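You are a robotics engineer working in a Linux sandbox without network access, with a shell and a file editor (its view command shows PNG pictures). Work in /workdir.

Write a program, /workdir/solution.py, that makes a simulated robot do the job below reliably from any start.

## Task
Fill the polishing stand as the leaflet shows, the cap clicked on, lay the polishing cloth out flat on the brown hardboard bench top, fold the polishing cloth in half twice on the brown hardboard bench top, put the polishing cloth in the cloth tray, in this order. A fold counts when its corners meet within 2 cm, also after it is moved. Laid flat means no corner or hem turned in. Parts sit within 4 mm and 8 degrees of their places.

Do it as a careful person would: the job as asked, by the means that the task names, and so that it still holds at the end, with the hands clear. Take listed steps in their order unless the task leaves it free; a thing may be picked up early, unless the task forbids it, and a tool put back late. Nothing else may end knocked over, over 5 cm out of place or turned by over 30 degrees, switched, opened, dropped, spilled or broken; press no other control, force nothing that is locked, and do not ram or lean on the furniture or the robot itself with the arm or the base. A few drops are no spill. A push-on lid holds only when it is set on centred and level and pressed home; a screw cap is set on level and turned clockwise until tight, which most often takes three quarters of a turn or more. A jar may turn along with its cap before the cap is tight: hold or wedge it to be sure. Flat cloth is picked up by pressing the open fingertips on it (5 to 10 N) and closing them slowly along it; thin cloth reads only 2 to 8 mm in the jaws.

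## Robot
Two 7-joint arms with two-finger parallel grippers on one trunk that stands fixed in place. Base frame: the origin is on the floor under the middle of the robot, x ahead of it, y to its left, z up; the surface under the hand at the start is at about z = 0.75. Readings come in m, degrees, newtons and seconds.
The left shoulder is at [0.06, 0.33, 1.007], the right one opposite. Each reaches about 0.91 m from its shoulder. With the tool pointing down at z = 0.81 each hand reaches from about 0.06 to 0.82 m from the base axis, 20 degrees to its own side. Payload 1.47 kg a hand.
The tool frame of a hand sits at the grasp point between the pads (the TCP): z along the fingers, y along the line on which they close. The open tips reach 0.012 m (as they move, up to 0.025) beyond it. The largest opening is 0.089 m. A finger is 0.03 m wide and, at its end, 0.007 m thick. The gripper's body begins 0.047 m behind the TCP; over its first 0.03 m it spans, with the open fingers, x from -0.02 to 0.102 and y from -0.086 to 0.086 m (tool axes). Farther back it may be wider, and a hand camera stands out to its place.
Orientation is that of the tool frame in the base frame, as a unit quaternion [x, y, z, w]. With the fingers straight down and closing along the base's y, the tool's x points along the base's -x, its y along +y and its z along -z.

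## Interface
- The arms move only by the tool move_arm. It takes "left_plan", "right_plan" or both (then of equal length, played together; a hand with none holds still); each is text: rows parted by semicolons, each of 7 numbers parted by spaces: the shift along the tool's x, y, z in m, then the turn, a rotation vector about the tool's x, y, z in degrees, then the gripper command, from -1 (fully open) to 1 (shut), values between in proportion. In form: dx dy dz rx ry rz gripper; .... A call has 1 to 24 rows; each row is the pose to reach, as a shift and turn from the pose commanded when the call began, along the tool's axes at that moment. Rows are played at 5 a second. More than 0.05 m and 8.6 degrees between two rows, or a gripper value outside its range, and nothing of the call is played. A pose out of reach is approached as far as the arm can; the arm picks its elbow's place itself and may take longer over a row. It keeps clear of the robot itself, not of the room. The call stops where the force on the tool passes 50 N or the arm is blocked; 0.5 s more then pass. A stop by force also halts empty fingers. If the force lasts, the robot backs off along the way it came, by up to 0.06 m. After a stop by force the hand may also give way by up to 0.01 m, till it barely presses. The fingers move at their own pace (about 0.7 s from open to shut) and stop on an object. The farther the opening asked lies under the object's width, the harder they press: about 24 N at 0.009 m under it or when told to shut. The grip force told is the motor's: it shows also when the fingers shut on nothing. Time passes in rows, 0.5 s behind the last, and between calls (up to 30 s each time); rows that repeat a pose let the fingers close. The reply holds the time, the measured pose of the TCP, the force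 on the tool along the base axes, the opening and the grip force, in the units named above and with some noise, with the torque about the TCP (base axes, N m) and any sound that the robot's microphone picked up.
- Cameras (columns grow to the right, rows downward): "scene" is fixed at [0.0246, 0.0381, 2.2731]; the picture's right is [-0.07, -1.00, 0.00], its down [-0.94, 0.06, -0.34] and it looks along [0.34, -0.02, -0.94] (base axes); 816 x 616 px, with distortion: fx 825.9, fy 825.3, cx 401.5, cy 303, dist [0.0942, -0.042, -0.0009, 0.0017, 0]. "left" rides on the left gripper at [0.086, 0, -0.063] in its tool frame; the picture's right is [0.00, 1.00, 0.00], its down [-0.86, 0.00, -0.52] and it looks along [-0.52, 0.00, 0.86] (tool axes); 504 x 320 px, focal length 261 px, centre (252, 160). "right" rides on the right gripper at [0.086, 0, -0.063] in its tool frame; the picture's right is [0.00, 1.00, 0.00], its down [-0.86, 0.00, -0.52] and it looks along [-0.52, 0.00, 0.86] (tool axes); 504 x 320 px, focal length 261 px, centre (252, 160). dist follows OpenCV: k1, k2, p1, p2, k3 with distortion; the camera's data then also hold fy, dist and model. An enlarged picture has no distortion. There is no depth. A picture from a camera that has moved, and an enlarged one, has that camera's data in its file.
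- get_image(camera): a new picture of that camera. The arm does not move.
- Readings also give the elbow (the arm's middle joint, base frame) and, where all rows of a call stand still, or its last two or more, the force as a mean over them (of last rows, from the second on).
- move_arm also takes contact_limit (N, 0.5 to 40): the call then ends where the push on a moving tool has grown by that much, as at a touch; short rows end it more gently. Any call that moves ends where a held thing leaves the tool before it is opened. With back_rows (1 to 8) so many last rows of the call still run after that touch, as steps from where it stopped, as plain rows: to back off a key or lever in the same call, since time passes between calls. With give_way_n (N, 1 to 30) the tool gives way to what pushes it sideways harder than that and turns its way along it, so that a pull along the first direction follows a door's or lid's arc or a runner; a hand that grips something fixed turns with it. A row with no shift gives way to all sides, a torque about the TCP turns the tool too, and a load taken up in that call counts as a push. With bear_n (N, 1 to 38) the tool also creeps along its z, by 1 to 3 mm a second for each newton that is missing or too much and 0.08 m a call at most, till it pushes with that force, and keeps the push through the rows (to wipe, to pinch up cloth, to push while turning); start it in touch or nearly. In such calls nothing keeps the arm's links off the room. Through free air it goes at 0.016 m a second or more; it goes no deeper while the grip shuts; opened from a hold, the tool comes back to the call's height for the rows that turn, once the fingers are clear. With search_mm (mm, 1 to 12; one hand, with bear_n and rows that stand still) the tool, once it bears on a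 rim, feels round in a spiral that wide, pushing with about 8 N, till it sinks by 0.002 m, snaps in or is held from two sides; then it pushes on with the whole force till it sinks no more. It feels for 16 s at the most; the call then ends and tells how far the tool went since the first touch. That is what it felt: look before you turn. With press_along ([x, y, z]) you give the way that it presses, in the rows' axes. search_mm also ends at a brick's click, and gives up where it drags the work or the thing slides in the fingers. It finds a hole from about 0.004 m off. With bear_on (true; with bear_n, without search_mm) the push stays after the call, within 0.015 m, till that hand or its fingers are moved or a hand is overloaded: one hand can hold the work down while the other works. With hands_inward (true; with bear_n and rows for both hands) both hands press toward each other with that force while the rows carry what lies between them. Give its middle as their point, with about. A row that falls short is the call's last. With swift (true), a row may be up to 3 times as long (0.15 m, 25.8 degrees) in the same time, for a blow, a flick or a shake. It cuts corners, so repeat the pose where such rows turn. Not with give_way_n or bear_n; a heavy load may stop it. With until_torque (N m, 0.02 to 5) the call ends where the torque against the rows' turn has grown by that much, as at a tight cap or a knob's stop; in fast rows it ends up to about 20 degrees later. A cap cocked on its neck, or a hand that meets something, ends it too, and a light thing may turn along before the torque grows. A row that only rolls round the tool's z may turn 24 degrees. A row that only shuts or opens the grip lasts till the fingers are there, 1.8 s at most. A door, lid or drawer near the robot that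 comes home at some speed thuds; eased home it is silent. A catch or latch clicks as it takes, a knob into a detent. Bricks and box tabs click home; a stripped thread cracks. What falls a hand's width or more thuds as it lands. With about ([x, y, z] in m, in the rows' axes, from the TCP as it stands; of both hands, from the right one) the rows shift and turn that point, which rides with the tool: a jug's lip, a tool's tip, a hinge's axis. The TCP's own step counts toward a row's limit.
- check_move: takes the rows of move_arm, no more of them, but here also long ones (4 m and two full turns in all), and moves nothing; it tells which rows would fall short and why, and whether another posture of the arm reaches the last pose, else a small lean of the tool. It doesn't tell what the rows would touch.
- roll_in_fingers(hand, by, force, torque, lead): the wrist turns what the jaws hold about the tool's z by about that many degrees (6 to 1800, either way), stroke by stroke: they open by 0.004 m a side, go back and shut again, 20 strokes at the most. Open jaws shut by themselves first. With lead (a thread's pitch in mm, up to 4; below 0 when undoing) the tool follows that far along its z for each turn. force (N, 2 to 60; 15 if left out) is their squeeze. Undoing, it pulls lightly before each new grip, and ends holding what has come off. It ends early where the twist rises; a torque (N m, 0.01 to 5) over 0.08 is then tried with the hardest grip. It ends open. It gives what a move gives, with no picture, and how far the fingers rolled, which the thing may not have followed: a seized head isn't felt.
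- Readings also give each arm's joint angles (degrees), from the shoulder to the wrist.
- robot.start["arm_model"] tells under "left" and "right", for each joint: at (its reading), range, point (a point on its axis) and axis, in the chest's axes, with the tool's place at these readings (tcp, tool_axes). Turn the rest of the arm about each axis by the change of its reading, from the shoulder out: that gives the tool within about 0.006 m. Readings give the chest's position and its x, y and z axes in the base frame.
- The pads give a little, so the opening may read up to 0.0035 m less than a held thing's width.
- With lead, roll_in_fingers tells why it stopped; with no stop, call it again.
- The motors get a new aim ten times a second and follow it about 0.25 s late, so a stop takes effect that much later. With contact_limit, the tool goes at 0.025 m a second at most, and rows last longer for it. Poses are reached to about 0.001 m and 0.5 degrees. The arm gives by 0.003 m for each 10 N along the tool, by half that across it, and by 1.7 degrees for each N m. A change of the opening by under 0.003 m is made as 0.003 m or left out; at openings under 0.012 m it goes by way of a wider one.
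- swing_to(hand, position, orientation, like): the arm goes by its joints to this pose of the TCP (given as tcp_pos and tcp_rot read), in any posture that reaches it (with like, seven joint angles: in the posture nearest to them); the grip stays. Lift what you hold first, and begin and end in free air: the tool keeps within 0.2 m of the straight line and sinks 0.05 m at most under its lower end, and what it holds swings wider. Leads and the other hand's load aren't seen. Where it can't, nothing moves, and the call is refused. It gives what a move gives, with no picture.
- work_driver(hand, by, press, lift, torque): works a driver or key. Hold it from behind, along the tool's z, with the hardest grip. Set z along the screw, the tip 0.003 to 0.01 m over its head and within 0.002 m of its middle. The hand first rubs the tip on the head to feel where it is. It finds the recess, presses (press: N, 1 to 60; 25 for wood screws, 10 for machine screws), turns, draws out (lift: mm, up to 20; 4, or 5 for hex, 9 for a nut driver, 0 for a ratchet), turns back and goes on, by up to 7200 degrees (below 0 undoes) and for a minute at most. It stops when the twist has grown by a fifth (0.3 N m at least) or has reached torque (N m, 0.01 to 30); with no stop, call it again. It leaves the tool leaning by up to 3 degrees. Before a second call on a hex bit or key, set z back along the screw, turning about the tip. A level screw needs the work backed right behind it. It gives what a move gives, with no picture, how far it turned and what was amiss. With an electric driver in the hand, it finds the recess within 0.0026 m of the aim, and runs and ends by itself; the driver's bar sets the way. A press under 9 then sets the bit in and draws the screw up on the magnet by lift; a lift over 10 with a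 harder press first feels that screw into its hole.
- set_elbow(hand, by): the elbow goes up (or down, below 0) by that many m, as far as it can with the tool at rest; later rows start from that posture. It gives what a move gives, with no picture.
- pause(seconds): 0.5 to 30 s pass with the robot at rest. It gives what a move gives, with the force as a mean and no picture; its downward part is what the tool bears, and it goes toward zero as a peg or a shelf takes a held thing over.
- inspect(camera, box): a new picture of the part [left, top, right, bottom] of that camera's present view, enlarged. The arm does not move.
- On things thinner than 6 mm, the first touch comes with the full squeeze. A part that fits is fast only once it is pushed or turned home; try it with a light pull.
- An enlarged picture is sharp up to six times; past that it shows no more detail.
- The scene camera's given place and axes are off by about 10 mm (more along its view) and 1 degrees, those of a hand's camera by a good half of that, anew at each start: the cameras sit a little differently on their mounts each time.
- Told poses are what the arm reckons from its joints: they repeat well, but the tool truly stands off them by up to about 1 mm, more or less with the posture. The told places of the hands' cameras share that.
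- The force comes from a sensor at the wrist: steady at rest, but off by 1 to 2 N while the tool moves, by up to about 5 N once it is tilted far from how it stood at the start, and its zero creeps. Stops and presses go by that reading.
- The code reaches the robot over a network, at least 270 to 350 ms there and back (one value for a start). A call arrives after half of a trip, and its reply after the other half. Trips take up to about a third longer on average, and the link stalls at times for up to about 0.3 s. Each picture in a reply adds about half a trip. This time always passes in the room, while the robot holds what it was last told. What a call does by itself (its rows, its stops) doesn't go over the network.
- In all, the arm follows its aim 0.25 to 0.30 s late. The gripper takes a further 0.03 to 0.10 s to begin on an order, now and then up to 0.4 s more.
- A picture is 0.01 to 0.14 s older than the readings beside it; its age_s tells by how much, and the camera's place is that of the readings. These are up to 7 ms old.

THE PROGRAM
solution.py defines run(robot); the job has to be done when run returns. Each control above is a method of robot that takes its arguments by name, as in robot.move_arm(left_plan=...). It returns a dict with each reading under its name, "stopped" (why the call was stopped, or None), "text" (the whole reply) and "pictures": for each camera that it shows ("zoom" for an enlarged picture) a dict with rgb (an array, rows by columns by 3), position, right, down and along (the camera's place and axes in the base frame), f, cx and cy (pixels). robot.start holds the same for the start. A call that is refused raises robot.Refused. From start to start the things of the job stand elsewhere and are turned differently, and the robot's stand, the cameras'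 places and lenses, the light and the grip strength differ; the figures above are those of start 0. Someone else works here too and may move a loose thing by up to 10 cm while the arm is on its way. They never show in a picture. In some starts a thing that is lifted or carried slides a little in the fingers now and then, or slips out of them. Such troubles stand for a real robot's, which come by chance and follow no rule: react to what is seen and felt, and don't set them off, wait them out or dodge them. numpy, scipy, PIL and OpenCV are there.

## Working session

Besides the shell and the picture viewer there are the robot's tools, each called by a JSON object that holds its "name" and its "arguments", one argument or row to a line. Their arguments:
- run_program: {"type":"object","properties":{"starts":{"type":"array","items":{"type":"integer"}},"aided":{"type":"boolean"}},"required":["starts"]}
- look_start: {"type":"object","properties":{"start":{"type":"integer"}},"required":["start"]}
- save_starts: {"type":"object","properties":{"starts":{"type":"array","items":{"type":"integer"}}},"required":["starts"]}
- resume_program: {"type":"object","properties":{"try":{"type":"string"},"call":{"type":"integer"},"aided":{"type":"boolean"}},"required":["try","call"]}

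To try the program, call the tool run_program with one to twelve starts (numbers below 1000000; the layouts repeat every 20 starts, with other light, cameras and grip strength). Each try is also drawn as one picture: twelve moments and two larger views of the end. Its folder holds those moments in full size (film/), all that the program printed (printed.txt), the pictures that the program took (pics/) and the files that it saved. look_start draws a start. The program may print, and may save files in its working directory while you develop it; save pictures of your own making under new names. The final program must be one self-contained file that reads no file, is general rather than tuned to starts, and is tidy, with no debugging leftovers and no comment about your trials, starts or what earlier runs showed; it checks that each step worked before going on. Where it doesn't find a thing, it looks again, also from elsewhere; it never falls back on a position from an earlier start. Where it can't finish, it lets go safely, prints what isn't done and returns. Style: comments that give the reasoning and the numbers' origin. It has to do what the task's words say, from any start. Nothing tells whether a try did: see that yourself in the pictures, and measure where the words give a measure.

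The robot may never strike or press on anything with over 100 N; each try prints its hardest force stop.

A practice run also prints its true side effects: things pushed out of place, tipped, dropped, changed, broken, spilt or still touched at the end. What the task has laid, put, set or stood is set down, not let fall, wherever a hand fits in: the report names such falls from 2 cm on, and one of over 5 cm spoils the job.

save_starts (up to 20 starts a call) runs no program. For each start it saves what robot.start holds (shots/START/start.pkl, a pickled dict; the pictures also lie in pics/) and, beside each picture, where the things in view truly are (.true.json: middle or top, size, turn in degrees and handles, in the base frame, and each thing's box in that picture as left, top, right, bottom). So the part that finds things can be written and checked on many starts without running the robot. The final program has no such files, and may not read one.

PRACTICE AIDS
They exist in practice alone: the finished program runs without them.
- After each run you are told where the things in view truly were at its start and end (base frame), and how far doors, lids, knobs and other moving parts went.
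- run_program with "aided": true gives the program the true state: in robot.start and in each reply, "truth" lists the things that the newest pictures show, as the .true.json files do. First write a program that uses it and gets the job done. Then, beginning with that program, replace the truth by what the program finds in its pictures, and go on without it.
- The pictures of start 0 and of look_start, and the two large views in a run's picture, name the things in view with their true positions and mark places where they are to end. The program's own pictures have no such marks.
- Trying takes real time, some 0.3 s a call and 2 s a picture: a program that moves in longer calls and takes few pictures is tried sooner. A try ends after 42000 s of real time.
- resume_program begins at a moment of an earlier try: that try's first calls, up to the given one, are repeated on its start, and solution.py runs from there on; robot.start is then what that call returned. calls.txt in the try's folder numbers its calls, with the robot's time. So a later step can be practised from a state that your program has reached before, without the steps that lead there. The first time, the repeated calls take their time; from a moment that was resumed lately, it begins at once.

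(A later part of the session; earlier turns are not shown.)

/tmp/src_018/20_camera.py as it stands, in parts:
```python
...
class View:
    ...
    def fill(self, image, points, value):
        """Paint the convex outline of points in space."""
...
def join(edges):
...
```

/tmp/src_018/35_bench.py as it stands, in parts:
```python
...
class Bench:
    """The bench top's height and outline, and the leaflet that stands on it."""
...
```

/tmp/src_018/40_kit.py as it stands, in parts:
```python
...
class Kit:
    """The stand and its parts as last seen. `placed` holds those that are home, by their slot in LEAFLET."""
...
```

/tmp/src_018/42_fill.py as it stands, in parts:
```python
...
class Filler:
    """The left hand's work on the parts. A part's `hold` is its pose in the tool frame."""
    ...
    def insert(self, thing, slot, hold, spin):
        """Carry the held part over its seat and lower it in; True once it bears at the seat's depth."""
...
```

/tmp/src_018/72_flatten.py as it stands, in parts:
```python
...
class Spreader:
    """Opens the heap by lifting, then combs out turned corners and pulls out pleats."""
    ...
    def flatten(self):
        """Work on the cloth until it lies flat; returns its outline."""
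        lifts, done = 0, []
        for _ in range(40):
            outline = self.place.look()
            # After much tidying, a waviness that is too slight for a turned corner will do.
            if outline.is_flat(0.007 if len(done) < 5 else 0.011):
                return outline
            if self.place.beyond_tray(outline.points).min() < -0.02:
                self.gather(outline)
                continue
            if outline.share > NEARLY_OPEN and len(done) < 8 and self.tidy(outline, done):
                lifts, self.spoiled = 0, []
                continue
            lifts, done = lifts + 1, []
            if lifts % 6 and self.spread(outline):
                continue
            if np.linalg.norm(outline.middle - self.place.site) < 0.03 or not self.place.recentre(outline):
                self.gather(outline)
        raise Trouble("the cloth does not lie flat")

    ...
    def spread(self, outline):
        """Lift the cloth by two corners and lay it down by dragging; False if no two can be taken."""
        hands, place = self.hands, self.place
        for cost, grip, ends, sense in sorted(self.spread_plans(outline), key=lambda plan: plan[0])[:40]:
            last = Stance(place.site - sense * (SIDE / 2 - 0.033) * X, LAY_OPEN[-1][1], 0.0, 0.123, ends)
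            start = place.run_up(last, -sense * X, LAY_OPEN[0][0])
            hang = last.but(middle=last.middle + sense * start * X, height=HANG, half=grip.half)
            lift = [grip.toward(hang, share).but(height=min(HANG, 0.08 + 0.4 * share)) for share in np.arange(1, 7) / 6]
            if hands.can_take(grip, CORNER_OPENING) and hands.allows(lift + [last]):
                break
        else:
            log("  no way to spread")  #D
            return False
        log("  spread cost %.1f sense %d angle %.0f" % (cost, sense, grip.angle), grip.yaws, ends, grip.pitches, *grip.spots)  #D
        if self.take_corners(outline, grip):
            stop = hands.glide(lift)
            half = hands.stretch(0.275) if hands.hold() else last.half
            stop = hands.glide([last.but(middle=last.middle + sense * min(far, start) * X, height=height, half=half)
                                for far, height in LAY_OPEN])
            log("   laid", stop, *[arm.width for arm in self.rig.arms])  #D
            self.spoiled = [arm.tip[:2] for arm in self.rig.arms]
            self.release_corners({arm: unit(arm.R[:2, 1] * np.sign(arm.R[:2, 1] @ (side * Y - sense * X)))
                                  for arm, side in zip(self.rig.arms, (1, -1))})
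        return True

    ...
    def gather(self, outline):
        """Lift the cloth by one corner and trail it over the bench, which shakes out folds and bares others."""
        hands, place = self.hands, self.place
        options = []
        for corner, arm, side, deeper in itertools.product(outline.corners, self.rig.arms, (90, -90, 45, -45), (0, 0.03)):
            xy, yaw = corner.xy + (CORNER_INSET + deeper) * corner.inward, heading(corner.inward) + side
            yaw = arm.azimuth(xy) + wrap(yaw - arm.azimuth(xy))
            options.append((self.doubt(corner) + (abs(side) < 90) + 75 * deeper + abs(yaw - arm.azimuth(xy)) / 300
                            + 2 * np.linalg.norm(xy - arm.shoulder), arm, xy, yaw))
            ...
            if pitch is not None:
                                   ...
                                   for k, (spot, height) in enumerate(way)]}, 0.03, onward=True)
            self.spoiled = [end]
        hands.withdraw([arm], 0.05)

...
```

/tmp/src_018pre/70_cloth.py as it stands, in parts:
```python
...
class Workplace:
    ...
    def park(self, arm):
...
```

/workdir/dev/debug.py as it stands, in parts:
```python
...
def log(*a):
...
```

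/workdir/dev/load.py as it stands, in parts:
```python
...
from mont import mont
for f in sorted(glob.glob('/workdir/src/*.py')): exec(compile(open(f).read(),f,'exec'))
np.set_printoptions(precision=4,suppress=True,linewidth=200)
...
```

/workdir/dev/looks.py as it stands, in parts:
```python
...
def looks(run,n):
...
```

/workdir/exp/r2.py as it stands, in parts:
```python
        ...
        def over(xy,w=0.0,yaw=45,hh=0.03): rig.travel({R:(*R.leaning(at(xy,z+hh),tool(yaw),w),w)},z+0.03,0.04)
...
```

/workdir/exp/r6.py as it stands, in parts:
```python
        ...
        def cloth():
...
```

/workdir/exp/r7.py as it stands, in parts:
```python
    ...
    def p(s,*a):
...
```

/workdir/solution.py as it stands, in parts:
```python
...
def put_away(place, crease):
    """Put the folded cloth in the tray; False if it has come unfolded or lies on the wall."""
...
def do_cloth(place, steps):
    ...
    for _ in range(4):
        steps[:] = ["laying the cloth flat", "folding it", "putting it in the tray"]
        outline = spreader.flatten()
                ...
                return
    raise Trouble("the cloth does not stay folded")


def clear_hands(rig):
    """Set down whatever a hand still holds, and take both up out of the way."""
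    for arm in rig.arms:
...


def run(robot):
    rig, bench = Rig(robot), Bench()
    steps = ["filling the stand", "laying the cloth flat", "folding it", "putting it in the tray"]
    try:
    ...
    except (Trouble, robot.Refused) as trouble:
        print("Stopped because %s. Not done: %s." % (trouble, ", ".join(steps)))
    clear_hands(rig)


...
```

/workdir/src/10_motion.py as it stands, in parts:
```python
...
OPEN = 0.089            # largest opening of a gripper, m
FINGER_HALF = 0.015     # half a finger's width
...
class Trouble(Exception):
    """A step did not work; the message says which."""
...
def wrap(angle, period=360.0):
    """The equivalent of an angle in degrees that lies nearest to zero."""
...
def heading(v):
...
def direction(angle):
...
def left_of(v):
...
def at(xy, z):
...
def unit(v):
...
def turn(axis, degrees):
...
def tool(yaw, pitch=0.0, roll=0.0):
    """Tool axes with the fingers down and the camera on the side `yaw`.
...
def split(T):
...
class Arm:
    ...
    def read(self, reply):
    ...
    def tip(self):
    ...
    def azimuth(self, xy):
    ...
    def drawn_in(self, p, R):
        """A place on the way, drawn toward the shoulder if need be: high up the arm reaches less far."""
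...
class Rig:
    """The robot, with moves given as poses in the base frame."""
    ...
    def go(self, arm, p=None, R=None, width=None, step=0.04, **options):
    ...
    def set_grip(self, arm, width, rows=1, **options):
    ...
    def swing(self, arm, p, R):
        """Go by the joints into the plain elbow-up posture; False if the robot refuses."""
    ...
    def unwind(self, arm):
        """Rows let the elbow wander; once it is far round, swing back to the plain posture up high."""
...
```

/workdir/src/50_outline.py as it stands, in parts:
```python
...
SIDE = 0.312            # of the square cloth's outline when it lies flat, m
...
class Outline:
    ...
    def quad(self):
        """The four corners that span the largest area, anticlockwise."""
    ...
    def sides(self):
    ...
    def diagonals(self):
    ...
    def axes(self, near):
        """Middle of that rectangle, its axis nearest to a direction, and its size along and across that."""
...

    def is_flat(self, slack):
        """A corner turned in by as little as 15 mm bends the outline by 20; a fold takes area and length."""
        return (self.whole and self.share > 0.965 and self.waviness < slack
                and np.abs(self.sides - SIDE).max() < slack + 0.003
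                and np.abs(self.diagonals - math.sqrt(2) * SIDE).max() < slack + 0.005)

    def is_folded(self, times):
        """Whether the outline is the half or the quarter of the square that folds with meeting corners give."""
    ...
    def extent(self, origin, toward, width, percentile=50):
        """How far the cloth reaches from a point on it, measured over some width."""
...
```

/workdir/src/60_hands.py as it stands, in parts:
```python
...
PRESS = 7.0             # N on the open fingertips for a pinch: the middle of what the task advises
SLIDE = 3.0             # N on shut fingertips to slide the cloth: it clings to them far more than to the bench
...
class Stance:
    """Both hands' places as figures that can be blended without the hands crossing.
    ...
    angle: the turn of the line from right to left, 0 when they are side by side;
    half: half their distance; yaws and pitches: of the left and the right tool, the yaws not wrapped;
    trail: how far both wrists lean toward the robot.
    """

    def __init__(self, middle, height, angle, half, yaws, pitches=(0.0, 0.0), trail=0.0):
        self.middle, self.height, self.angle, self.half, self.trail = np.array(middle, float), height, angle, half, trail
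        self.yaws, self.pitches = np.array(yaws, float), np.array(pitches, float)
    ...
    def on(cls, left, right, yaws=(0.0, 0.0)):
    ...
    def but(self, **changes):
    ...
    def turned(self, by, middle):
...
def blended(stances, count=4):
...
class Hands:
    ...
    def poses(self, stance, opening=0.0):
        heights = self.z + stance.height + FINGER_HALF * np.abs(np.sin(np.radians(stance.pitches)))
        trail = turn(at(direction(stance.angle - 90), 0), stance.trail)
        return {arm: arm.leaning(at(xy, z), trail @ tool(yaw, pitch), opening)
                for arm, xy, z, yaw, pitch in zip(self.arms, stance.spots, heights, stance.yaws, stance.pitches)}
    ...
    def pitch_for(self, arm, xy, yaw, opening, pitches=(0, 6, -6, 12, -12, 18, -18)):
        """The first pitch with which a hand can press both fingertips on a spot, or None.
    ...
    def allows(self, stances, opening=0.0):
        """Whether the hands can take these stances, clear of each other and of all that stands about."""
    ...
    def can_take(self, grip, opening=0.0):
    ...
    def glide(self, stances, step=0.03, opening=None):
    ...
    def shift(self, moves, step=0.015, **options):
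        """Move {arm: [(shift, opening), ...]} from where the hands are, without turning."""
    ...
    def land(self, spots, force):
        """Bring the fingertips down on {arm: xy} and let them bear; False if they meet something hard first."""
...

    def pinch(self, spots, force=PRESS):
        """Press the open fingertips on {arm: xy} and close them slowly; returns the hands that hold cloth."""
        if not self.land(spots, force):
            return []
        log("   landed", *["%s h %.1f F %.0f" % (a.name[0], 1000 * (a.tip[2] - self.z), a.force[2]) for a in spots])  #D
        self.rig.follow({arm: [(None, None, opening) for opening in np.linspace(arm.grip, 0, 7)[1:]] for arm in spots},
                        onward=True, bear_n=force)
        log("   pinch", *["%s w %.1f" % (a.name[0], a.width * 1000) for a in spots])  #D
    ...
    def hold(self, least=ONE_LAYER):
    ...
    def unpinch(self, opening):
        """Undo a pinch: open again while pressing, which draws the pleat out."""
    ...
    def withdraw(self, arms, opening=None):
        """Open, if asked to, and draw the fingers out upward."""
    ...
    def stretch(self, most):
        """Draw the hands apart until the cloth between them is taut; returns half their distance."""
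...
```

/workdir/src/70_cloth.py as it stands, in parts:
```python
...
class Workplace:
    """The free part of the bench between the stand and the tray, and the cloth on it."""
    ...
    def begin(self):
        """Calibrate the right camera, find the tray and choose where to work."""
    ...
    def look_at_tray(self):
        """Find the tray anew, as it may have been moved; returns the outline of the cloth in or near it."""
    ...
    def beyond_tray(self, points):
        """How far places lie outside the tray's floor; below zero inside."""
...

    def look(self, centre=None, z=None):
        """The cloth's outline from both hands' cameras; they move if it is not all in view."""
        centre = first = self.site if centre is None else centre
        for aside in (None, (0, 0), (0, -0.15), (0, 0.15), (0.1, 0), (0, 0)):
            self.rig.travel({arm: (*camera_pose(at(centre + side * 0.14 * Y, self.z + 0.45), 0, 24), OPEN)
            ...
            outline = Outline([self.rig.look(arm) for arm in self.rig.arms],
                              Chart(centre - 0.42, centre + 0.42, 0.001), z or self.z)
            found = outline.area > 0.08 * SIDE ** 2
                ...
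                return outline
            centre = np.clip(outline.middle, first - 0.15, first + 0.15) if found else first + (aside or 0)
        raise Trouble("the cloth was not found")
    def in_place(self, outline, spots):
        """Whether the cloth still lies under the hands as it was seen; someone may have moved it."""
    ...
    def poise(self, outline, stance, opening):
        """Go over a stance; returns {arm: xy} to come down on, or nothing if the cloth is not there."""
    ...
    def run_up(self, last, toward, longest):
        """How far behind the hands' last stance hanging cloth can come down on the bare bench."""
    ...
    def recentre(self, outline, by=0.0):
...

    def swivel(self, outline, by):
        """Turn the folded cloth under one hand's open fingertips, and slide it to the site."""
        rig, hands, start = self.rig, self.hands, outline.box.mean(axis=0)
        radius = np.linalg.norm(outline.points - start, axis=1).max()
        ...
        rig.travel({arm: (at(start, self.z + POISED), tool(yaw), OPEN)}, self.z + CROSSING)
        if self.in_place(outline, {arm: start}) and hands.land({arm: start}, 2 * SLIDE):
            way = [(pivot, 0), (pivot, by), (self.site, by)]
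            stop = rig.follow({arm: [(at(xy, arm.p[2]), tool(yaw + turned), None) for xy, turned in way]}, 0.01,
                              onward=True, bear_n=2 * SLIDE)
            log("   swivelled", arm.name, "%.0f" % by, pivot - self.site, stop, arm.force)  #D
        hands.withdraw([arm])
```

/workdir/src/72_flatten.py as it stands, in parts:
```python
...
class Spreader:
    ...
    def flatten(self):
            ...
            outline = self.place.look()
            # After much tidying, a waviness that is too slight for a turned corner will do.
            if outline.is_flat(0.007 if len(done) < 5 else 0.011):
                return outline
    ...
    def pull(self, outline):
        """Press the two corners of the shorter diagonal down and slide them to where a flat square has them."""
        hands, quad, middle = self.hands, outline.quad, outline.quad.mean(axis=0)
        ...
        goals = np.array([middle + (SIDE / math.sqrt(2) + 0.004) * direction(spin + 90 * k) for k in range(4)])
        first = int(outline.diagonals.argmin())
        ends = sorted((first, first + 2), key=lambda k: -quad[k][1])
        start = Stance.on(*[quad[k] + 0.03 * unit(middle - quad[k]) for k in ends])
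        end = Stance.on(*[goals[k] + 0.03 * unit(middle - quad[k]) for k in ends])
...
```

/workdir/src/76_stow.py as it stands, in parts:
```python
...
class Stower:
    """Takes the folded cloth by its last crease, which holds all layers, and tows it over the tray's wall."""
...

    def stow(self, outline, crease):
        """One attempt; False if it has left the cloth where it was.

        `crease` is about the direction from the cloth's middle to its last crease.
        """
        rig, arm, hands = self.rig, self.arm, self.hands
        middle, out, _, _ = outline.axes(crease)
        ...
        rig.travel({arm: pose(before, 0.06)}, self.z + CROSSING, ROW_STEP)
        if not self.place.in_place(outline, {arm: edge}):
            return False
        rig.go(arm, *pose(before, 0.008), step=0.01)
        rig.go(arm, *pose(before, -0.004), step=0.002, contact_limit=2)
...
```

```bash
cd /workdir && ls shots | head -30 | tr '\n' ' '; ls shots/3 shots/3/pics; python3 - <<'E'
import json,glob,numpy as np
np.set_printoptions(precision=0,suppress=True,linewidth=200)
for s in range(20):
    T={}
    for f in glob.glob(f'/workdir/shots/{s}/pics/*.true.json'):
        j=json.load(open(f)); j=j if isinstance(j,list) else j.get('things',j)
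        for t in j: T[t['name']+str(np.round(t.get('middle',t.get('centre',t.get('top'))),3))]=t
    c=[t for t in T.values() if t['name']=='polishing cloth']
    if s==0: print(c[0]); print([t for t in T.values() if 'bar' in t['name']][0])
    if not c: continue
    cc=np.array(c[0]['centre'][:2])
    P=[(t['name'][:5],((np.array(t.get('middle',t.get('centre',t.get('top')))[:2])-cc)*1000).round().astype(int).tolist()) for t in T.values() if any(w in t['name'] for w in('bar','wheel','bottle','cap'))]
    P.sort(key=lambda e:np.hypot(*e[1])); print(s,cc*1000,P[:3])
E
```

```text
0 1 10 11 12 13 14 15 16 17 18 19 2 3 4 5 6 7 8 9 shots/3:
pics
start.pkl

shots/3/pics:
000_left.json
000_left.png
000_left.true.json
000_right.json
000_right.png
000_right.true.json
000_scene.json
000_scene.png
000_scene.true.json
{'name': 'polishing cloth', 'centre': [0.49, 0.036, 0.77], 'corners': [[0.587, -0.031, 0.765], [0.566, 0.107, 0.752], [0.341, 0.056, 0.751], [0.384, -0.024, 0.776]], 'top_z': 0.813, 'own_corners': [[0.58, 0.094, 0.751], [0.581, -0.023, 0.751], [0.522, -0.059, 0.751], [0.341, 0.056, 0.751]], 'lies_open': 0.32, 'box': [0, 3, 91, 178]}
{'name': 'compound bar', 'centre': [0.41, 0.584, 0.78], 'size': [0.025, 0.025, 0.06], 'yaw': -8.0, 'tilt': 0, 'foot_top_z': [0.75, 0.81], 'box': [427, 35, 494, 70]}
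0 [490.  36.] [('felt ', [-139, 151]), ('compo', [-195, 213]), ('polis', [-167, 296])]
1 [536.   6.] [('polis', [-211, 125]), ('compo', [-202, 333]), ('felt ', [-63, 433])]
2 [411.  26.] [('felt ', [10, 205]), ('compo', [28, 313]), ('polis', [-49, 365])]
3 [417. 137.] [('felt ', [22, 93]), ('compo', [9, 283]), ('polis', [-15, 341])]
4 [555.  31.] [('compo', [-44, 147]), ('felt ', [67, 201]), ('felt ', [-177, 142])]
5 [559. -10.] [('compo', [23, 208]), ('felt ', [-174, 164]), ('polis', [-71, 406])]
6 [516. 191.] [('felt ', [-65, 183]), ('compo', [-103, 246]), ('compo', [-89, 398])]
7 [467. 185.] [('felt ', [70, 134]), ('compo', [-153, 95]), ('felt ', [-153, 288])]
8 [531. 240.] [('felt ', [80, 69]), ('felt ', [-35, 175]), ('compo', [-134, 161])]
9 [459. 151.] [('felt ', [-99, 68]), ('polis', [162, 157]), ('compo', [1, 326])]
10 [530. -23.] [('compo', [-1, 247]), ('felt ', [-44, 390]), ('compo', [-51, 458])]
11 [620.  -5.] [('compo', [-73, 115]), ('felt ', [-119, 327]), ('compo', [-197, 319])]
12 [477. 126.] [('compo', [80, 84]), ('polis', [-153, 103]), ('compo', [-27, 189])]
13 [433.  28.] [('polis', [-67, 192]), ('felt ', [-152, 286]), ('compo', [-141, 375])]
14 [520.   7.] [('felt ', [52, 154]), ('polis', [-81, 180]), ('felt ', [-91, 242])]
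15 [486. -35.] [('felt ', [72, 148]), ('compo', [-60, 289]), ('felt ', [-116, 414])]
16 [484. 128.] [('felt ', [-64, 194]), ('compo', [-173, 372]), ('felt ', [-152, 528])]
17 [585.  97.] [('felt ', [-67, 88]), ('felt ', [-182, 82]), ('compo', [-54, 212])]
18 [672. 131.] [('felt ', [-69, 120]), ('polis', [-262, 97]), ('felt ', [-248, 192])]
19 [443.  37.] [('compo', [-169, 227]), ('felt ', [-35, 316]), ('polis', [-120, 300])]
```

```bash
cd /workdir && cat dev/ed.py && cp -r src /workdir/dev/src_bak_0800 && python3 - <<'E'
import sys; sys.path.insert(0,'dev')
def sub(f,a,b):
    s=open('src/'+f).read(); assert s.count(a)==1,(f,s.count(a),a[:60]); open('src/'+f,'w').write(s.replace(a,b))
# ---- stance without trail
sub('60_hands.py','''the yaws not wrapped;
    trail: how far both wrists lean toward the robot.
''','''the yaws not wrapped.
''')
sub('60_hands.py','''pitches=(0.0, 0.0), trail=0.0):
        self.middle, self.height, self.angle, self.half, self.trail = np.array(middle, float), height, angle, half, trail''','''pitches=(0.0, 0.0)):
        self.middle, self.height, self.angle, self.half = np.array(middle, float), height, angle, half''')
sub('60_hands.py','''        trail = turn(at(direction(stance.angle - 90), 0), stance.trail)
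''','')
sub('60_hands.py','trail @ tool(yaw, pitch)','tool(yaw, pitch)')
sub('60_hands.py','''    def pinch(self, spots, force=PRESS):''','''    def pinch(self, spots):''')
sub('60_hands.py','self.land(spots, force):\n            return []','self.land(spots, PRESS):\n            return []')
sub('60_hands.py','''for arm in spots},
                        onward=True, bear_n=force)''','''for arm in spots},
                        onward=True, bear_n=PRESS)''')
E
cat > src/74_fold.py <<'E'
# ----------------------------------------------------------------------------
# Folding the cloth
# ----------------------------------------------------------------------------

FOLD_OPENING = 0.05
# The pinch is made this far short of the middle line, so that the far half hangs lower. Its hem
# touches down first and stays there, while the other half is dragged over it until the hems meet.
FOLD_BIAS = 0.02
# Fingertips behind their last place and over the bench while they lay the halves down. They never
# move ahead between the two hems' touchdowns, which would ruck the lower half.
LAY_FOLDED = [(0.19, 0.18), (0.16, 0.15), (0.155, 0.12), (0.12, 0.085), (0.065, 0.045), (0.04, 0.03)]
# Then on, up and opening: the trailing fingers stay while the grip opens, and push the standing crease over.
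LEAVE_FOLDED = [(0.015, 0.0, 0.03), (0.03, -0.012, None), (0.07, -0.012, None)]

# For the left and the right hand: how far the fingers' outer edge stays inside the cloth's, and the wrist's
# leans away from the cloth, the best first. A pinch from above holds only the upper of two layers. So for
# the second fold the left hand leans far out and takes the lower hem, which the first fold leaves proud.
ANY_LEAN = (0, 3, -3, 7, -7, 12, -12, 18, -18)
FIRST_FOLD = ((0.004, ANY_LEAN), (0.004, ANY_LEAN))
SECOND_FOLD = ((0.0, (24, 20, 28)), (0.006, (12, 6, 18, 0)))


class Folder:
    """Folds by pinching both ends of a middle line, lifting so that the halves hang, and laying them to one side."""

    def __init__(self, place):
        self.place, self.hands, self.rig = place, place.hands, place.rig

    def grips(self, outline, pinches):
        """The ways to take the middle line that runs from right to left, the easiest first."""
        middles = (outline.quad + np.roll(outline.quad, -1, axis=0)) / 2
        edges = np.roll(outline.quad, -1, axis=0) - outline.quad
        k = max(range(4), key=lambda k: unit(middles[k] - middles[k - 2])[1])
        along = unit(middles[k] - middles[k - 2])
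        middle = (middles[k] + middles[k - 2]) / 2 - FOLD_BIAS * left_of(along)
        hands = []
        for arm, out, edge, (inset, leans) in zip(self.rig.arms, (along, -along), (-edges[k], edges[k - 2]), pinches):
            xy = middle + out * (outline.extent(middle, out, FOLD_OPENING + 0.014) - inset - FINGER_HALF)
            hands.append([])
            # The fingers close along the edge, which lays its halves on each other even if the cloth lies
            # a little skew. The camera is on the outer side or over the cloth.
            for inward, (rank, lean) in itertools.product((-1, 1), enumerate(leans)):
                yaw = heading(edge) - 90 * inward * np.sign(out[1])
                if self.hands.pitch_for(arm, xy, yaw, FOLD_OPENING, [inward * lean]) is not None:
                    hands[-1].append((rank + abs(yaw - arm.azimuth(xy)) / 40,
                                      xy + out * FINGER_HALF * (1 - direction(lean)[0]), yaw, inward * lean))
        for left, right in sorted(itertools.product(*hands), key=lambda pair: pair[0][0] + pair[1][0]):
            _, spots, yaws, pitches = zip(left, right)
            yield Stance.on(*spots, yaws).but(pitches=pitches)

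    def plan(self, outline, pinches):
        """The grip and the stances that lay the cloth down; None if the cloth has to lie otherwise for that."""
        for grip in itertools.islice(self.grips(outline, pinches), 60):
            last = grip.turned(-grip.angle, self.place.site - 0.06 * X)
            start = self.place.run_up(last, -X, LAY_FOLDED[0][0])
            lay = [last.but(middle=last.middle + min(far, start) * X, height=height) for far, height in LAY_FOLDED]
            lay = blended([grip.but(height=0.17), lay[0]], 3) + lay[1:]
            if start > 0.15 and self.hands.can_take(grip, FOLD_OPENING) and self.hands.allows(lay):
                log("  fold angle %.0f to 0 start %.3f" % (grip.angle, start), grip.yaws, grip.pitches, *grip.spots)  #D
                return grip, lay
        log("  no way to fold")  #D
        return None

    def fold(self, outline, grip, lay):
        """One attempt at a fold, whose crease then faces the robot."""
        hands, spots = self.hands, self.place.poise(outline, grip, FOLD_OPENING)
        if not spots:
            return hands.withdraw(self.rig.arms)
        hands.pinch(spots)
        if hands.hold():
            hands.glide([grip.but(height=0.03), grip.but(height=0.06)], 0.012)
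            log("   lifted", *[arm.width for arm in self.rig.arms])  #D
        if not hands.hold():
            return hands.unpinch(FOLD_OPENING)
        hands.glide([grip.but(height=0.17)], 0.015)
        half = hands.stretch(2 * grip.half + 0.008)
        hands.glide([stance.but(half=half) for stance in lay], 0.018)
        log("   laid", *[arm.width for arm in self.rig.arms])  #D
        hands.shift({arm: [(at(-on * X, up), opening) for on, up, opening in LEAVE_FOLDED] for arm in self.rig.arms}, 0.01)
        hands.withdraw(self.rig.arms)

    def once(self, outline):
        """Fold the flat cloth; returns its outline then, or None if it has to be laid out anew."""
        for _ in range(4):
            plan = self.plan(outline, FIRST_FOLD)
            if plan:
                self.fold(outline, *plan)
            else:
                self.place.recentre(outline, -heading(outline.axes(X)[1]))
            outline = self.place.look()
            # A pinch that has missed leaves the cloth as it was.
            if not outline.is_flat():
                break
        return outline if outline.is_folded(1) else None

    def again(self, outline):
        """Turn the once folded cloth so that its hems face left, and fold it again; returns like `once`."""
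        crease = -X
        for _ in range(4):
            outline, crease = self.place.align(outline, crease, -Y)
            plan = self.plan(outline, SECOND_FOLD) if outline.is_folded(1) else None
            if plan:
                self.fold(outline, *plan)
            outline = self.place.look()
            if not outline.is_folded(1):
                break
        return outline if outline.is_folded(2) else None
E
cat > src/90_run.py <<'E'
# ----------------------------------------------------------------------------
# The job
# ----------------------------------------------------------------------------

STEPS = ["filling the stand", "laying the cloth flat", "folding it twice", "putting it in the tray"]


class Job:
    """The steps in their order; `done` counts those that have been seen to have worked."""

    def __init__(self, robot):
        self.rig, self.bench = Rig(robot), Bench()
        self.done = 0

    def fill_stand(self):
        """Returns the kit with all parts in the stand."""
        rig = self.rig
        rig.swing(rig.right, at(rig.right.shoulder + [0.29, -0.02], 1.1), tool(0))
        kit = Kit(rig, self.bench)
        kit.begin()
        Filler(kit).fill()
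        self.done = 1
        return kit

    def do_cloth(self, kit):
        """Lay out, fold and put away; a fold that is or comes undone is begun again from the flat cloth."""
        place = Workplace(self.rig, self.bench, kit.stand, kit.rigid())
        place.begin()
        spreader, folder, stower = Spreader(place), Folder(place), Stower(place)
        for _ in range(5):
            self.done = 1
            outline = spreader.flatten()
            self.done = 2
            outline = folder.once(outline)
            outline = outline and folder.again(outline)
            if outline:
                self.done = 3
                if stower.put_away(outline):
                    self.done = 4
                    return
        raise Trouble("the cloth does not stay folded")

    def clear_hands(self):
        """Set down whatever a hand still holds, and take both up out of the way."""
        rig = self.rig
        for arm in rig.arms:
            if arm.grip < 0.002 < arm.width:
                rig.go(arm, at(arm.p, self.bench.z), step=0.005, contact_limit=3)
                rig.set_grip(arm, min(arm.width + 0.02, OPEN), 2)
            rig.go(arm, arm.drawn_in(at(arm.p, max(arm.p[2], self.bench.z + 0.2)), arm.R), step=0.02)
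        for arm in rig.arms:
            rig.park(arm)


def run(robot):
    job = Job(robot)
    try:
        job.do_cloth(job.fill_stand())
    except (Trouble, robot.Refused) as trouble:
        print("Stopped because %s. Not done: %s." % (trouble, ", ".join(STEPS[job.done:])))
    job.clear_hands()
E
python3 - <<'E'
def sub(f,a,b):
    s=open('/workdir/src/'+f).read(); assert s.count(a)==1,(f,s.count(a),a[:60]); open('/workdir/src/'+f,'w').write(s.replace(a,b))
sub('70_cloth.py','''    def swivel(self, outline, by):
        """Turn the folded cloth under one hand's open fingertips, and slide it to the site."""
''','''    def align(self, outline, side, goal):
        """Bring the folded cloth to the site, with the side that faces about `side` toward `goal`.

        Returns its outline and that side's direction then.
        """
        for _ in range(4):
            middle, side, _, _ = outline.axes(side)
            by = wrap(heading(goal) - heading(side))
            if abs(by) < 10 and np.linalg.norm(middle - self.site) < 0.025:
                break
            side = goal if self.swivel(outline, by) else side
            outline = self.look()
        return outline, side

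    def swivel(self, outline, by):
        """Turn the folded cloth under one hand's open fingertips and slide it to the site; False if it was not there."""
''')
sub('70_cloth.py','''        if self.in_place(outline, {arm: start}) and hands.land({arm: start}, 2 * SLIDE):
''','''        landed = self.in_place(outline, {arm: start}) and hands.land({arm: start}, 2 * SLIDE)
        if landed:
''')
sub('70_cloth.py','''pivot - self.site, stop, arm.force)  #D
        hands.withdraw([arm])
''','''pivot - self.site, stop, arm.force)  #D
        hands.withdraw([arm])
        return landed
''')
sub('70_cloth.py','''        centre = first = self.site if centre is None else centre
        for aside''','''        centre = self.site
        for arm in self.rig.arms:
            self.rig.unwind(arm)
        for aside''')
sub('70_cloth.py','def look(self, centre=None, z=None):','def look(self):')
sub('70_cloth.py','0.001), z or self.z)','0.001), self.z)')
sub('70_cloth.py','np.clip(outline.middle, first - 0.15, first + 0.15) if found else first + (aside or 0)','np.clip(outline.middle, self.site - 0.15, self.site + 0.15) if found else self.site + (aside or 0)')
sub('76_stow.py','''    def stow(self, outline, crease):
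        """One attempt; False if it has left the cloth where it was.

        `crease` is about the direction from the cloth's middle to its last crease.
        """
''','''    def put_away(self, outline):
        """Put the cloth, whose last crease faces the robot, in the tray; False if it does not lie folded in there."""
        place, crease = self.place, -X
        for _ in range(4):
            place.look_at_tray()
            outline, crease = place.align(outline, crease, unit(place.tray.T[:2, 3] - place.site))
            if not outline.is_folded(2):
                break
            if self.stow(outline, crease):
                outline = place.look_at_tray()
                return outline.is_folded(2) and place.beyond_tray(outline.points).max() < 0.006
            outline = place.look()
        return False

    def stow(self, outline, crease):
        """One attempt, at the side that faces about `crease`; False if it has left the cloth where it was."""
''')
sub('76_stow.py','''        if not self.place.in_place(outline, {arm: edge}):
            return False''','''        if not self.place.in_place(outline, {arm: edge}):
            hands.withdraw([arm])
            return False''')
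sub('50_outline.py','''    def is_flat(self, slack):
        """A corner turned in by as little as 15 mm bends the outline by 20; a fold takes area and length."""
        return (self.whole and self.share > 0.965 and self.waviness < slack
                and np.abs(self.sides - SIDE).max() < slack + 0.003
                and np.abs(self.diagonals - math.sqrt(2) * SIDE).max() < slack + 0.005)
''','''    def is_flat(self, slack=0.012):
        """A corner turned in by as little as 15 mm bends the outline by 20; a pleat takes area and length.

        `slack` is how much a side may fall short. The weave may lie a little skew.
        """
        return (self.whole and self.share > 0.98 and self.waviness < 0.011
                and SIDE - slack < self.sides.min() and self.sides.max() < SIDE + 0.014
                and np.abs(self.diagonals - math.sqrt(2) * SIDE).max() < 0.02)
''')
sub('72_flatten.py','''            # After much tidying, a waviness that is too slight for a turned corner will do.
            if outline.is_flat(0.007 if len(done) < 5 else 0.011):''','''            # After much tidying, a lack of length that is too slight for a turned hem will do.
            if outline.is_flat(0.008 if len(done) < 4 else 0.012):''')
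sub('72_flatten.py','''        """Press the two corners of the shorter diagonal down and slide them to where a flat square has them."""''','''        """Press down the two corners that lie most too near each other, and slide them to where a flat square has them."""''')
sub('72_flatten.py','''        first = int(outline.diagonals.argmin())
        ends = sorted((first, first + 2), key=lambda k: -quad[k][1])
''','''        ends = max(itertools.combinations(range(4), 2),
                   key=lambda ends: math.dist(*goals[list(ends)]) - math.dist(*quad[list(ends)]))
        ends = sorted(ends, key=lambda k: -quad[k][1])
''')
E
grep -n "LOOK" runs/018_*/log.txt 2>/dev/null | head -0; ls runs | tail -22 | tr '\n' ' '; cat dev/load.py; cat dev/looks.py | head -30
```

```text
def sub(f,a,b):
    f='/workdir/'+f; s=open(f).read(); assert a in s,(f,a[:60]); open(f,'w').write(s.replace(a,b,1))
def between(f,a,b,new):
    f='/workdir/'+f; s=open(f).read(); i=s.index(a); j=s.index(b,i) if b else len(s); open(f,'w').write(s[:i]+new+s[j:])
018_start8 018_start9 019_start0 020_start2 021_start2 022_start2 023_start2 024_start2 025_start2 026_start2 027_start2 028_start2 029_start2 030_start2 031_start2 032_start2 033_start2 034_start2 035_start2 036_start2 037_start2 038_start2 import glob,pickle,time,sys,os
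sys.path.insert(0,'/workdir/dev')
from mont import mont
for f in sorted(glob.glob('/workdir/src/*.py')): exec(compile(open(f).read(),f,'exec'))
np.set_printoptions(precision=4,suppress=True,linewidth=200)
def things(rec):
    T={}
    for q in rec:
        for t in q['truth']: T[(t['name'],tuple(t.get('centre',t.get('top'))))]=t
    return list(T.values())
exec(open('/workdir/dev/load.py').read())
def looks(run,n):
    R=pickle.load(open('/workdir/runs/%s_start%d/rec.pkl'%(run,n),'rb')); k=0
    for i,q in enumerate(R):
        if 'tag' in q:
            k+=1; views=[View(r['pic'],r['mount'],r['w'],r['bench']) for r in R[i-1:i+1]]
            c=[t for r in R[i-1:i+1] for t in r['truth'] if t['name']=='polishing cloth']
            yield k,q['tag'],views,q['z'],(c[0] if c else None),q['site']
def outline(views,z,c):
    m=np.array(c['centre'][:2]); return Outline(views,Chart(m-0.3,m+0.3,0.001),z)
```

```bash
cd /workdir && python3 - <<'E'
def sub(f,a,b):
    s=open('/workdir/src/'+f).read(); assert s.count(a)==1,(f,s.count(a),a[:60]); open('/workdir/src/'+f,'w').write(s.replace(a,b))
sub('72_flatten.py','''        ends = max(itertools.combinations(range(4), 2),
                   key=lambda ends: math.dist(*goals[list(ends)]) - math.dist(*quad[list(ends)]))
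        ends = sorted(ends, key=lambda k: -quad[k][1])
''','''        # A short side means a pleat, while a short diagonal may be a mere skew; it counts half.
        lack = {(k - 1, k): SIDE - outline.sides[k - 1] for k in range(4)}
        lack.update({(k, k + 2): (math.sqrt(2) * SIDE - outline.diagonals[k]) / 2 for k in range(2)})
        ends = sorted(max(lack, key=lack.get), key=lambda k: -quad[k][1])
''')
sub('72_flatten.py','''        lifts, done = 0, []
        for _ in range(40):
            outline = self.place.look()
''','''        lifts, done, best = 0, [], 0.0
        for _ in range(40):
            outline = self.place.look()
            # What has been tried stays in doubt until the cloth lies more open than before.
            if outline.share > best + 0.05:
                best, self.spoiled = outline.share, self.spoiled[-2:]
''')
sub('72_flatten.py','''                lifts, self.spoiled = 0, []
''','''                lifts, best, self.spoiled = 0, 0.0, []
''')
sub('72_flatten.py','''            self.spoiled = [arm.tip[:2] for arm in self.rig.arms]
''','''            self.spoiled += [arm.tip[:2] for arm in self.rig.arms]
''')
sub('72_flatten.py','''            self.spoiled = [end]
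''','''            self.spoiled = [end]
''')
E
cat > /tmp/t.py <<'E'
exec(open('/workdir/dev/looks.py').read())
F=lambda a:' '.join('%.0f'%(1000*x) for x in a)
for d in sorted(glob.glob('/workdir/runs/01[2-8]_start*')):
    run,n=os.path.basename(d).split('_start')
    try: L=list(looks(run,int(n)))
    except Exception as e: continue
    for k,tag,views,z,c,site in L:
        if not c or c['lies_open']<0.93: continue
        o=outline(views,z,c); C=np.array(c['own_corners']); D=lambda i,j:np.linalg.norm(C[i]-C[j])
        if o.share>0.96: print(run,n,k,tag,'open',c['lies_open'],'top %.0f'%(1000*c['top_z']-750),'share %.3f'%o.share,F(o.sides),'|',F(o.diagonals),'wav',F([o.waviness]),int(o.is_flat(0.008)),int(o.is_flat()),'true',F([D(i,(i+1)%4) for i in range(4)]))
E
python3 /tmp/t.py | tail -60
```

```text
012 4 1 heap open 0.99 top 16 share 1.009 280 315 309 315 | 438 425 wav 24 0 0 true 295 288 312 308
012 4 2 heap open 0.99 top 16 share 1.009 282 315 309 315 | 438 425 wav 23 0 0 true 295 288 312 308
013 4 1 heap open 0.99 top 16 share 1.010 283 315 307 315 | 439 424 wav 22 0 0 true 295 288 312 308
017 4 1 heap open 0.99 top 16 share 1.010 285 315 309 316 | 440 426 wav 22 0 0 true 295 288 312 308
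017 4 2 comb open 0.99 top 9 share 1.017 307 314 315 304 | 437 439 wav 9 1 1 true 300 305 315 312
018 0 5 comb open 0.95 top 25 share 0.964 312 284 301 321 | 438 423 wav 14 0 0 true 314 286 301 315
018 0 6 pull open 0.99 top 12 share 1.007 320 312 304 309 | 440 440 wav 5 1 1 true 314 303 308 314
018 1 4 comb open 0.96 top 11 share 0.976 302 307 306 308 | 440 424 wav 7 0 0 true 306 302 304 309
018 1 5 pull open 0.99 top 7 share 1.003 308 309 310 313 | 443 435 wav 5 1 1 true 309 309 310 313
018 10 4 spread open 0.96 top 19 share 0.968 301 312 303 271 | 439 398 wav 37 0 0 true 305 301 262 264
018 10 5 comb open 0.96 top 13 share 0.985 309 312 306 276 | 442 407 wav 32 0 0 true 307 308 274 267
018 10 6 comb open 0.97 top 14 share 0.977 309 304 310 270 | 439 404 wav 38 0 0 true 307 309 275 265
018 10 7 comb open 0.99 top 10 share 1.007 318 313 312 308 | 436 448 wav 7 1 1 true 307 314 317 307
018 10 14 pull open 0.98 top 23 share 0.989 314 301 305 307 | 430 438 wav 9 0 1 true 313 300 304 303
018 10 15 pull open 1.0 top 23 share 1.005 317 310 305 312 | 442 437 wav 5 1 1 true 315 308 308 305
018 11 8 pull open 0.95 top 20 share 0.965 295 315 295 320 | 430 437 wav 20 0 0 true 310 272 289 296
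018 11 9 comb open 1.0 top 20 share 1.016 318 287 312 321 | 447 428 wav 19 0 0 true 310 312 294 288
018 11 11 comb open 0.94 top 18 share 0.965 315 319 270 302 | 419 432 wav 21 0 0 true 292 311 298 271
018 11 18 comb open 1.0 top 23 share 1.018 299 315 313 315 | 444 435 wav 13 0 0 true 297 307 312 311
018 11 19 pull open 1.0 top 17 share 1.026 308 317 316 316 | 445 444 wav 8 1 1 true 305 311 312 313
018 11 30 comb open 0.95 top 15 share 0.975 318 253 310 313 | 444 398 wav 39 0 0 true 309 308 271 254
018 11 31 comb open 0.98 top 13 share 1.010 309 312 309 315 | 435 446 wav 6 1 1 true 310 306 314 309
018 2 3 comb open 0.99 top 7 share 1.010 310 311 309 317 | 433 448 wav 6 1 1 true 310 312 307 316
018 2 19 spread open 0.99 top 13 share 1.006 296 303 315 313 | 440 427 wav 9 0 0 true 312 308 296 301
018 2 20 comb open 0.98 top 13 share 1.006 299 308 316 312 | 439 434 wav 7 0 0 true 313 307 298 301
018 2 21 comb open 1.0 top 13 share 1.007 310 310 303 312 | 432 441 wav 10 0 1 true 305 307 304 303
018 2 22 comb open 0.98 top 14 share 1.006 306 300 314 316 | 444 431 wav 6 0 1 true 312 312 305 295
018 2 24 comb open 0.96 top 13 share 0.985 315 311 297 303 | 429 438 wav 7 0 0 true 297 310 305 297
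018 3 5 spread open 0.96 top 25 share 0.985 303 316 300 306 | 439 428 wav 9 0 0 true 314 305 302 302
018 3 6 comb open 0.96 top 26 share 0.989 304 310 312 302 | 430 438 wav 9 0 1 true 311 311 301 303
018 3 8 pull open 0.99 top 10 share 1.009 308 315 314 317 | 448 439 wav 7 1 1 true 313 314 311 307
018 3 9 pull open 0.99 top 9 share 1.013 311 314 315 315 | 448 440 wav 5 1 1 true 312 314 310 309
018 4 4 spread open 0.98 top 11 share 0.993 289 306 301 309 | 428 425 wav 23 0 0 true 290 279 308 302
018 4 5 pull open 0.99 top 11 share 0.999 312 289 312 302 | 432 427 wav 21 0 0 true 292 287 310 304
018 4 8 pull open 0.98 top 10 share 1.009 317 314 313 306 | 448 435 wav 5 1 1 true 310 299 313 314
018 4 24 spread open 0.98 top 15 share 0.993 313 292 315 300 | 440 423 wav 22 0 0 true 312 298 289 293
018 4 25 comb open 0.98 top 15 share 0.999 316 316 306 308 | 439 441 wav 4 1 1 true 312 304 304 312
018 5 3 spread open 0.98 top 15 share 0.995 311 299 308 306 | 434 431 wav 9 0 0 true 299 310 304 309
018 5 4 pull open 1.0 top 15 share 1.006 311 302 309 310 | 436 436 wav 9 0 1 true 300 311 308 310
018 5 5 pull open 1.0 top 14 share 1.009 313 302 311 309 | 437 436 wav 8 0 1 true 302 311 308 311
018 5 6 comb open 0.99 top 12 share 1.007 303 309 305 312 | 432 437 wav 10 0 1 true 303 311 304 310
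018 5 7 pull open 0.99 top 10 share 1.010 305 309 310 313 | 436 439 wav 8 1 1 true 304 311 308 311
018 5 8 pull open 0.99 top 9 share 1.015 305 311 311 313 | 438 438 wav 7 1 1 true 305 312 310 312
018 8 6 pull open 0.99 top 19 share 1.004 318 294 313 319 | 436 444 wav 8 0 0 true 316 309 292 316
018 8 7 pull open 1.0 top 17 share 1.010 319 300 311 318 | 441 443 wav 7 0 1 true 316 310 300 316
018 8 8 comb open 0.98 top 23 share 0.991 318 318 293 310 | 435 441 wav 9 0 0 true 316 306 291 317
018 8 9 pull open 0.98 top 23 share 0.996 317 317 293 313 | 435 442 wav 9 0 0 true 316 308 292 316
018 8 10 pull open 0.98 top 22 share 1.000 318 319 294 312 | 437 442 wav 8 0 0 true 317 309 293 316
018 8 11 comb open 1.0 top 9 share 1.020 310 319 314 310 | 444 442 wav 7 1 1 true 317 309 307 312
018 8 23 comb open 1.0 top 10 share 1.011 308 313 311 318 | 449 435 wav 4 1 1 true 312 307 310 306
018 9 10 comb open 0.93 top 20 share 0.961 283 311 311 310 | 430 429 wav 9 0 0 true 307 281 302 312
018 9 11 pull open 0.93 top 20 share 0.963 285 313 313 308 | 433 428 wav 6 0 0 true 312 282 303 311
018 9 12 comb open 0.99 top 10 share 1.007 314 315 306 308 | 442 436 wav 6 1 1 true 312 311 305 305
```

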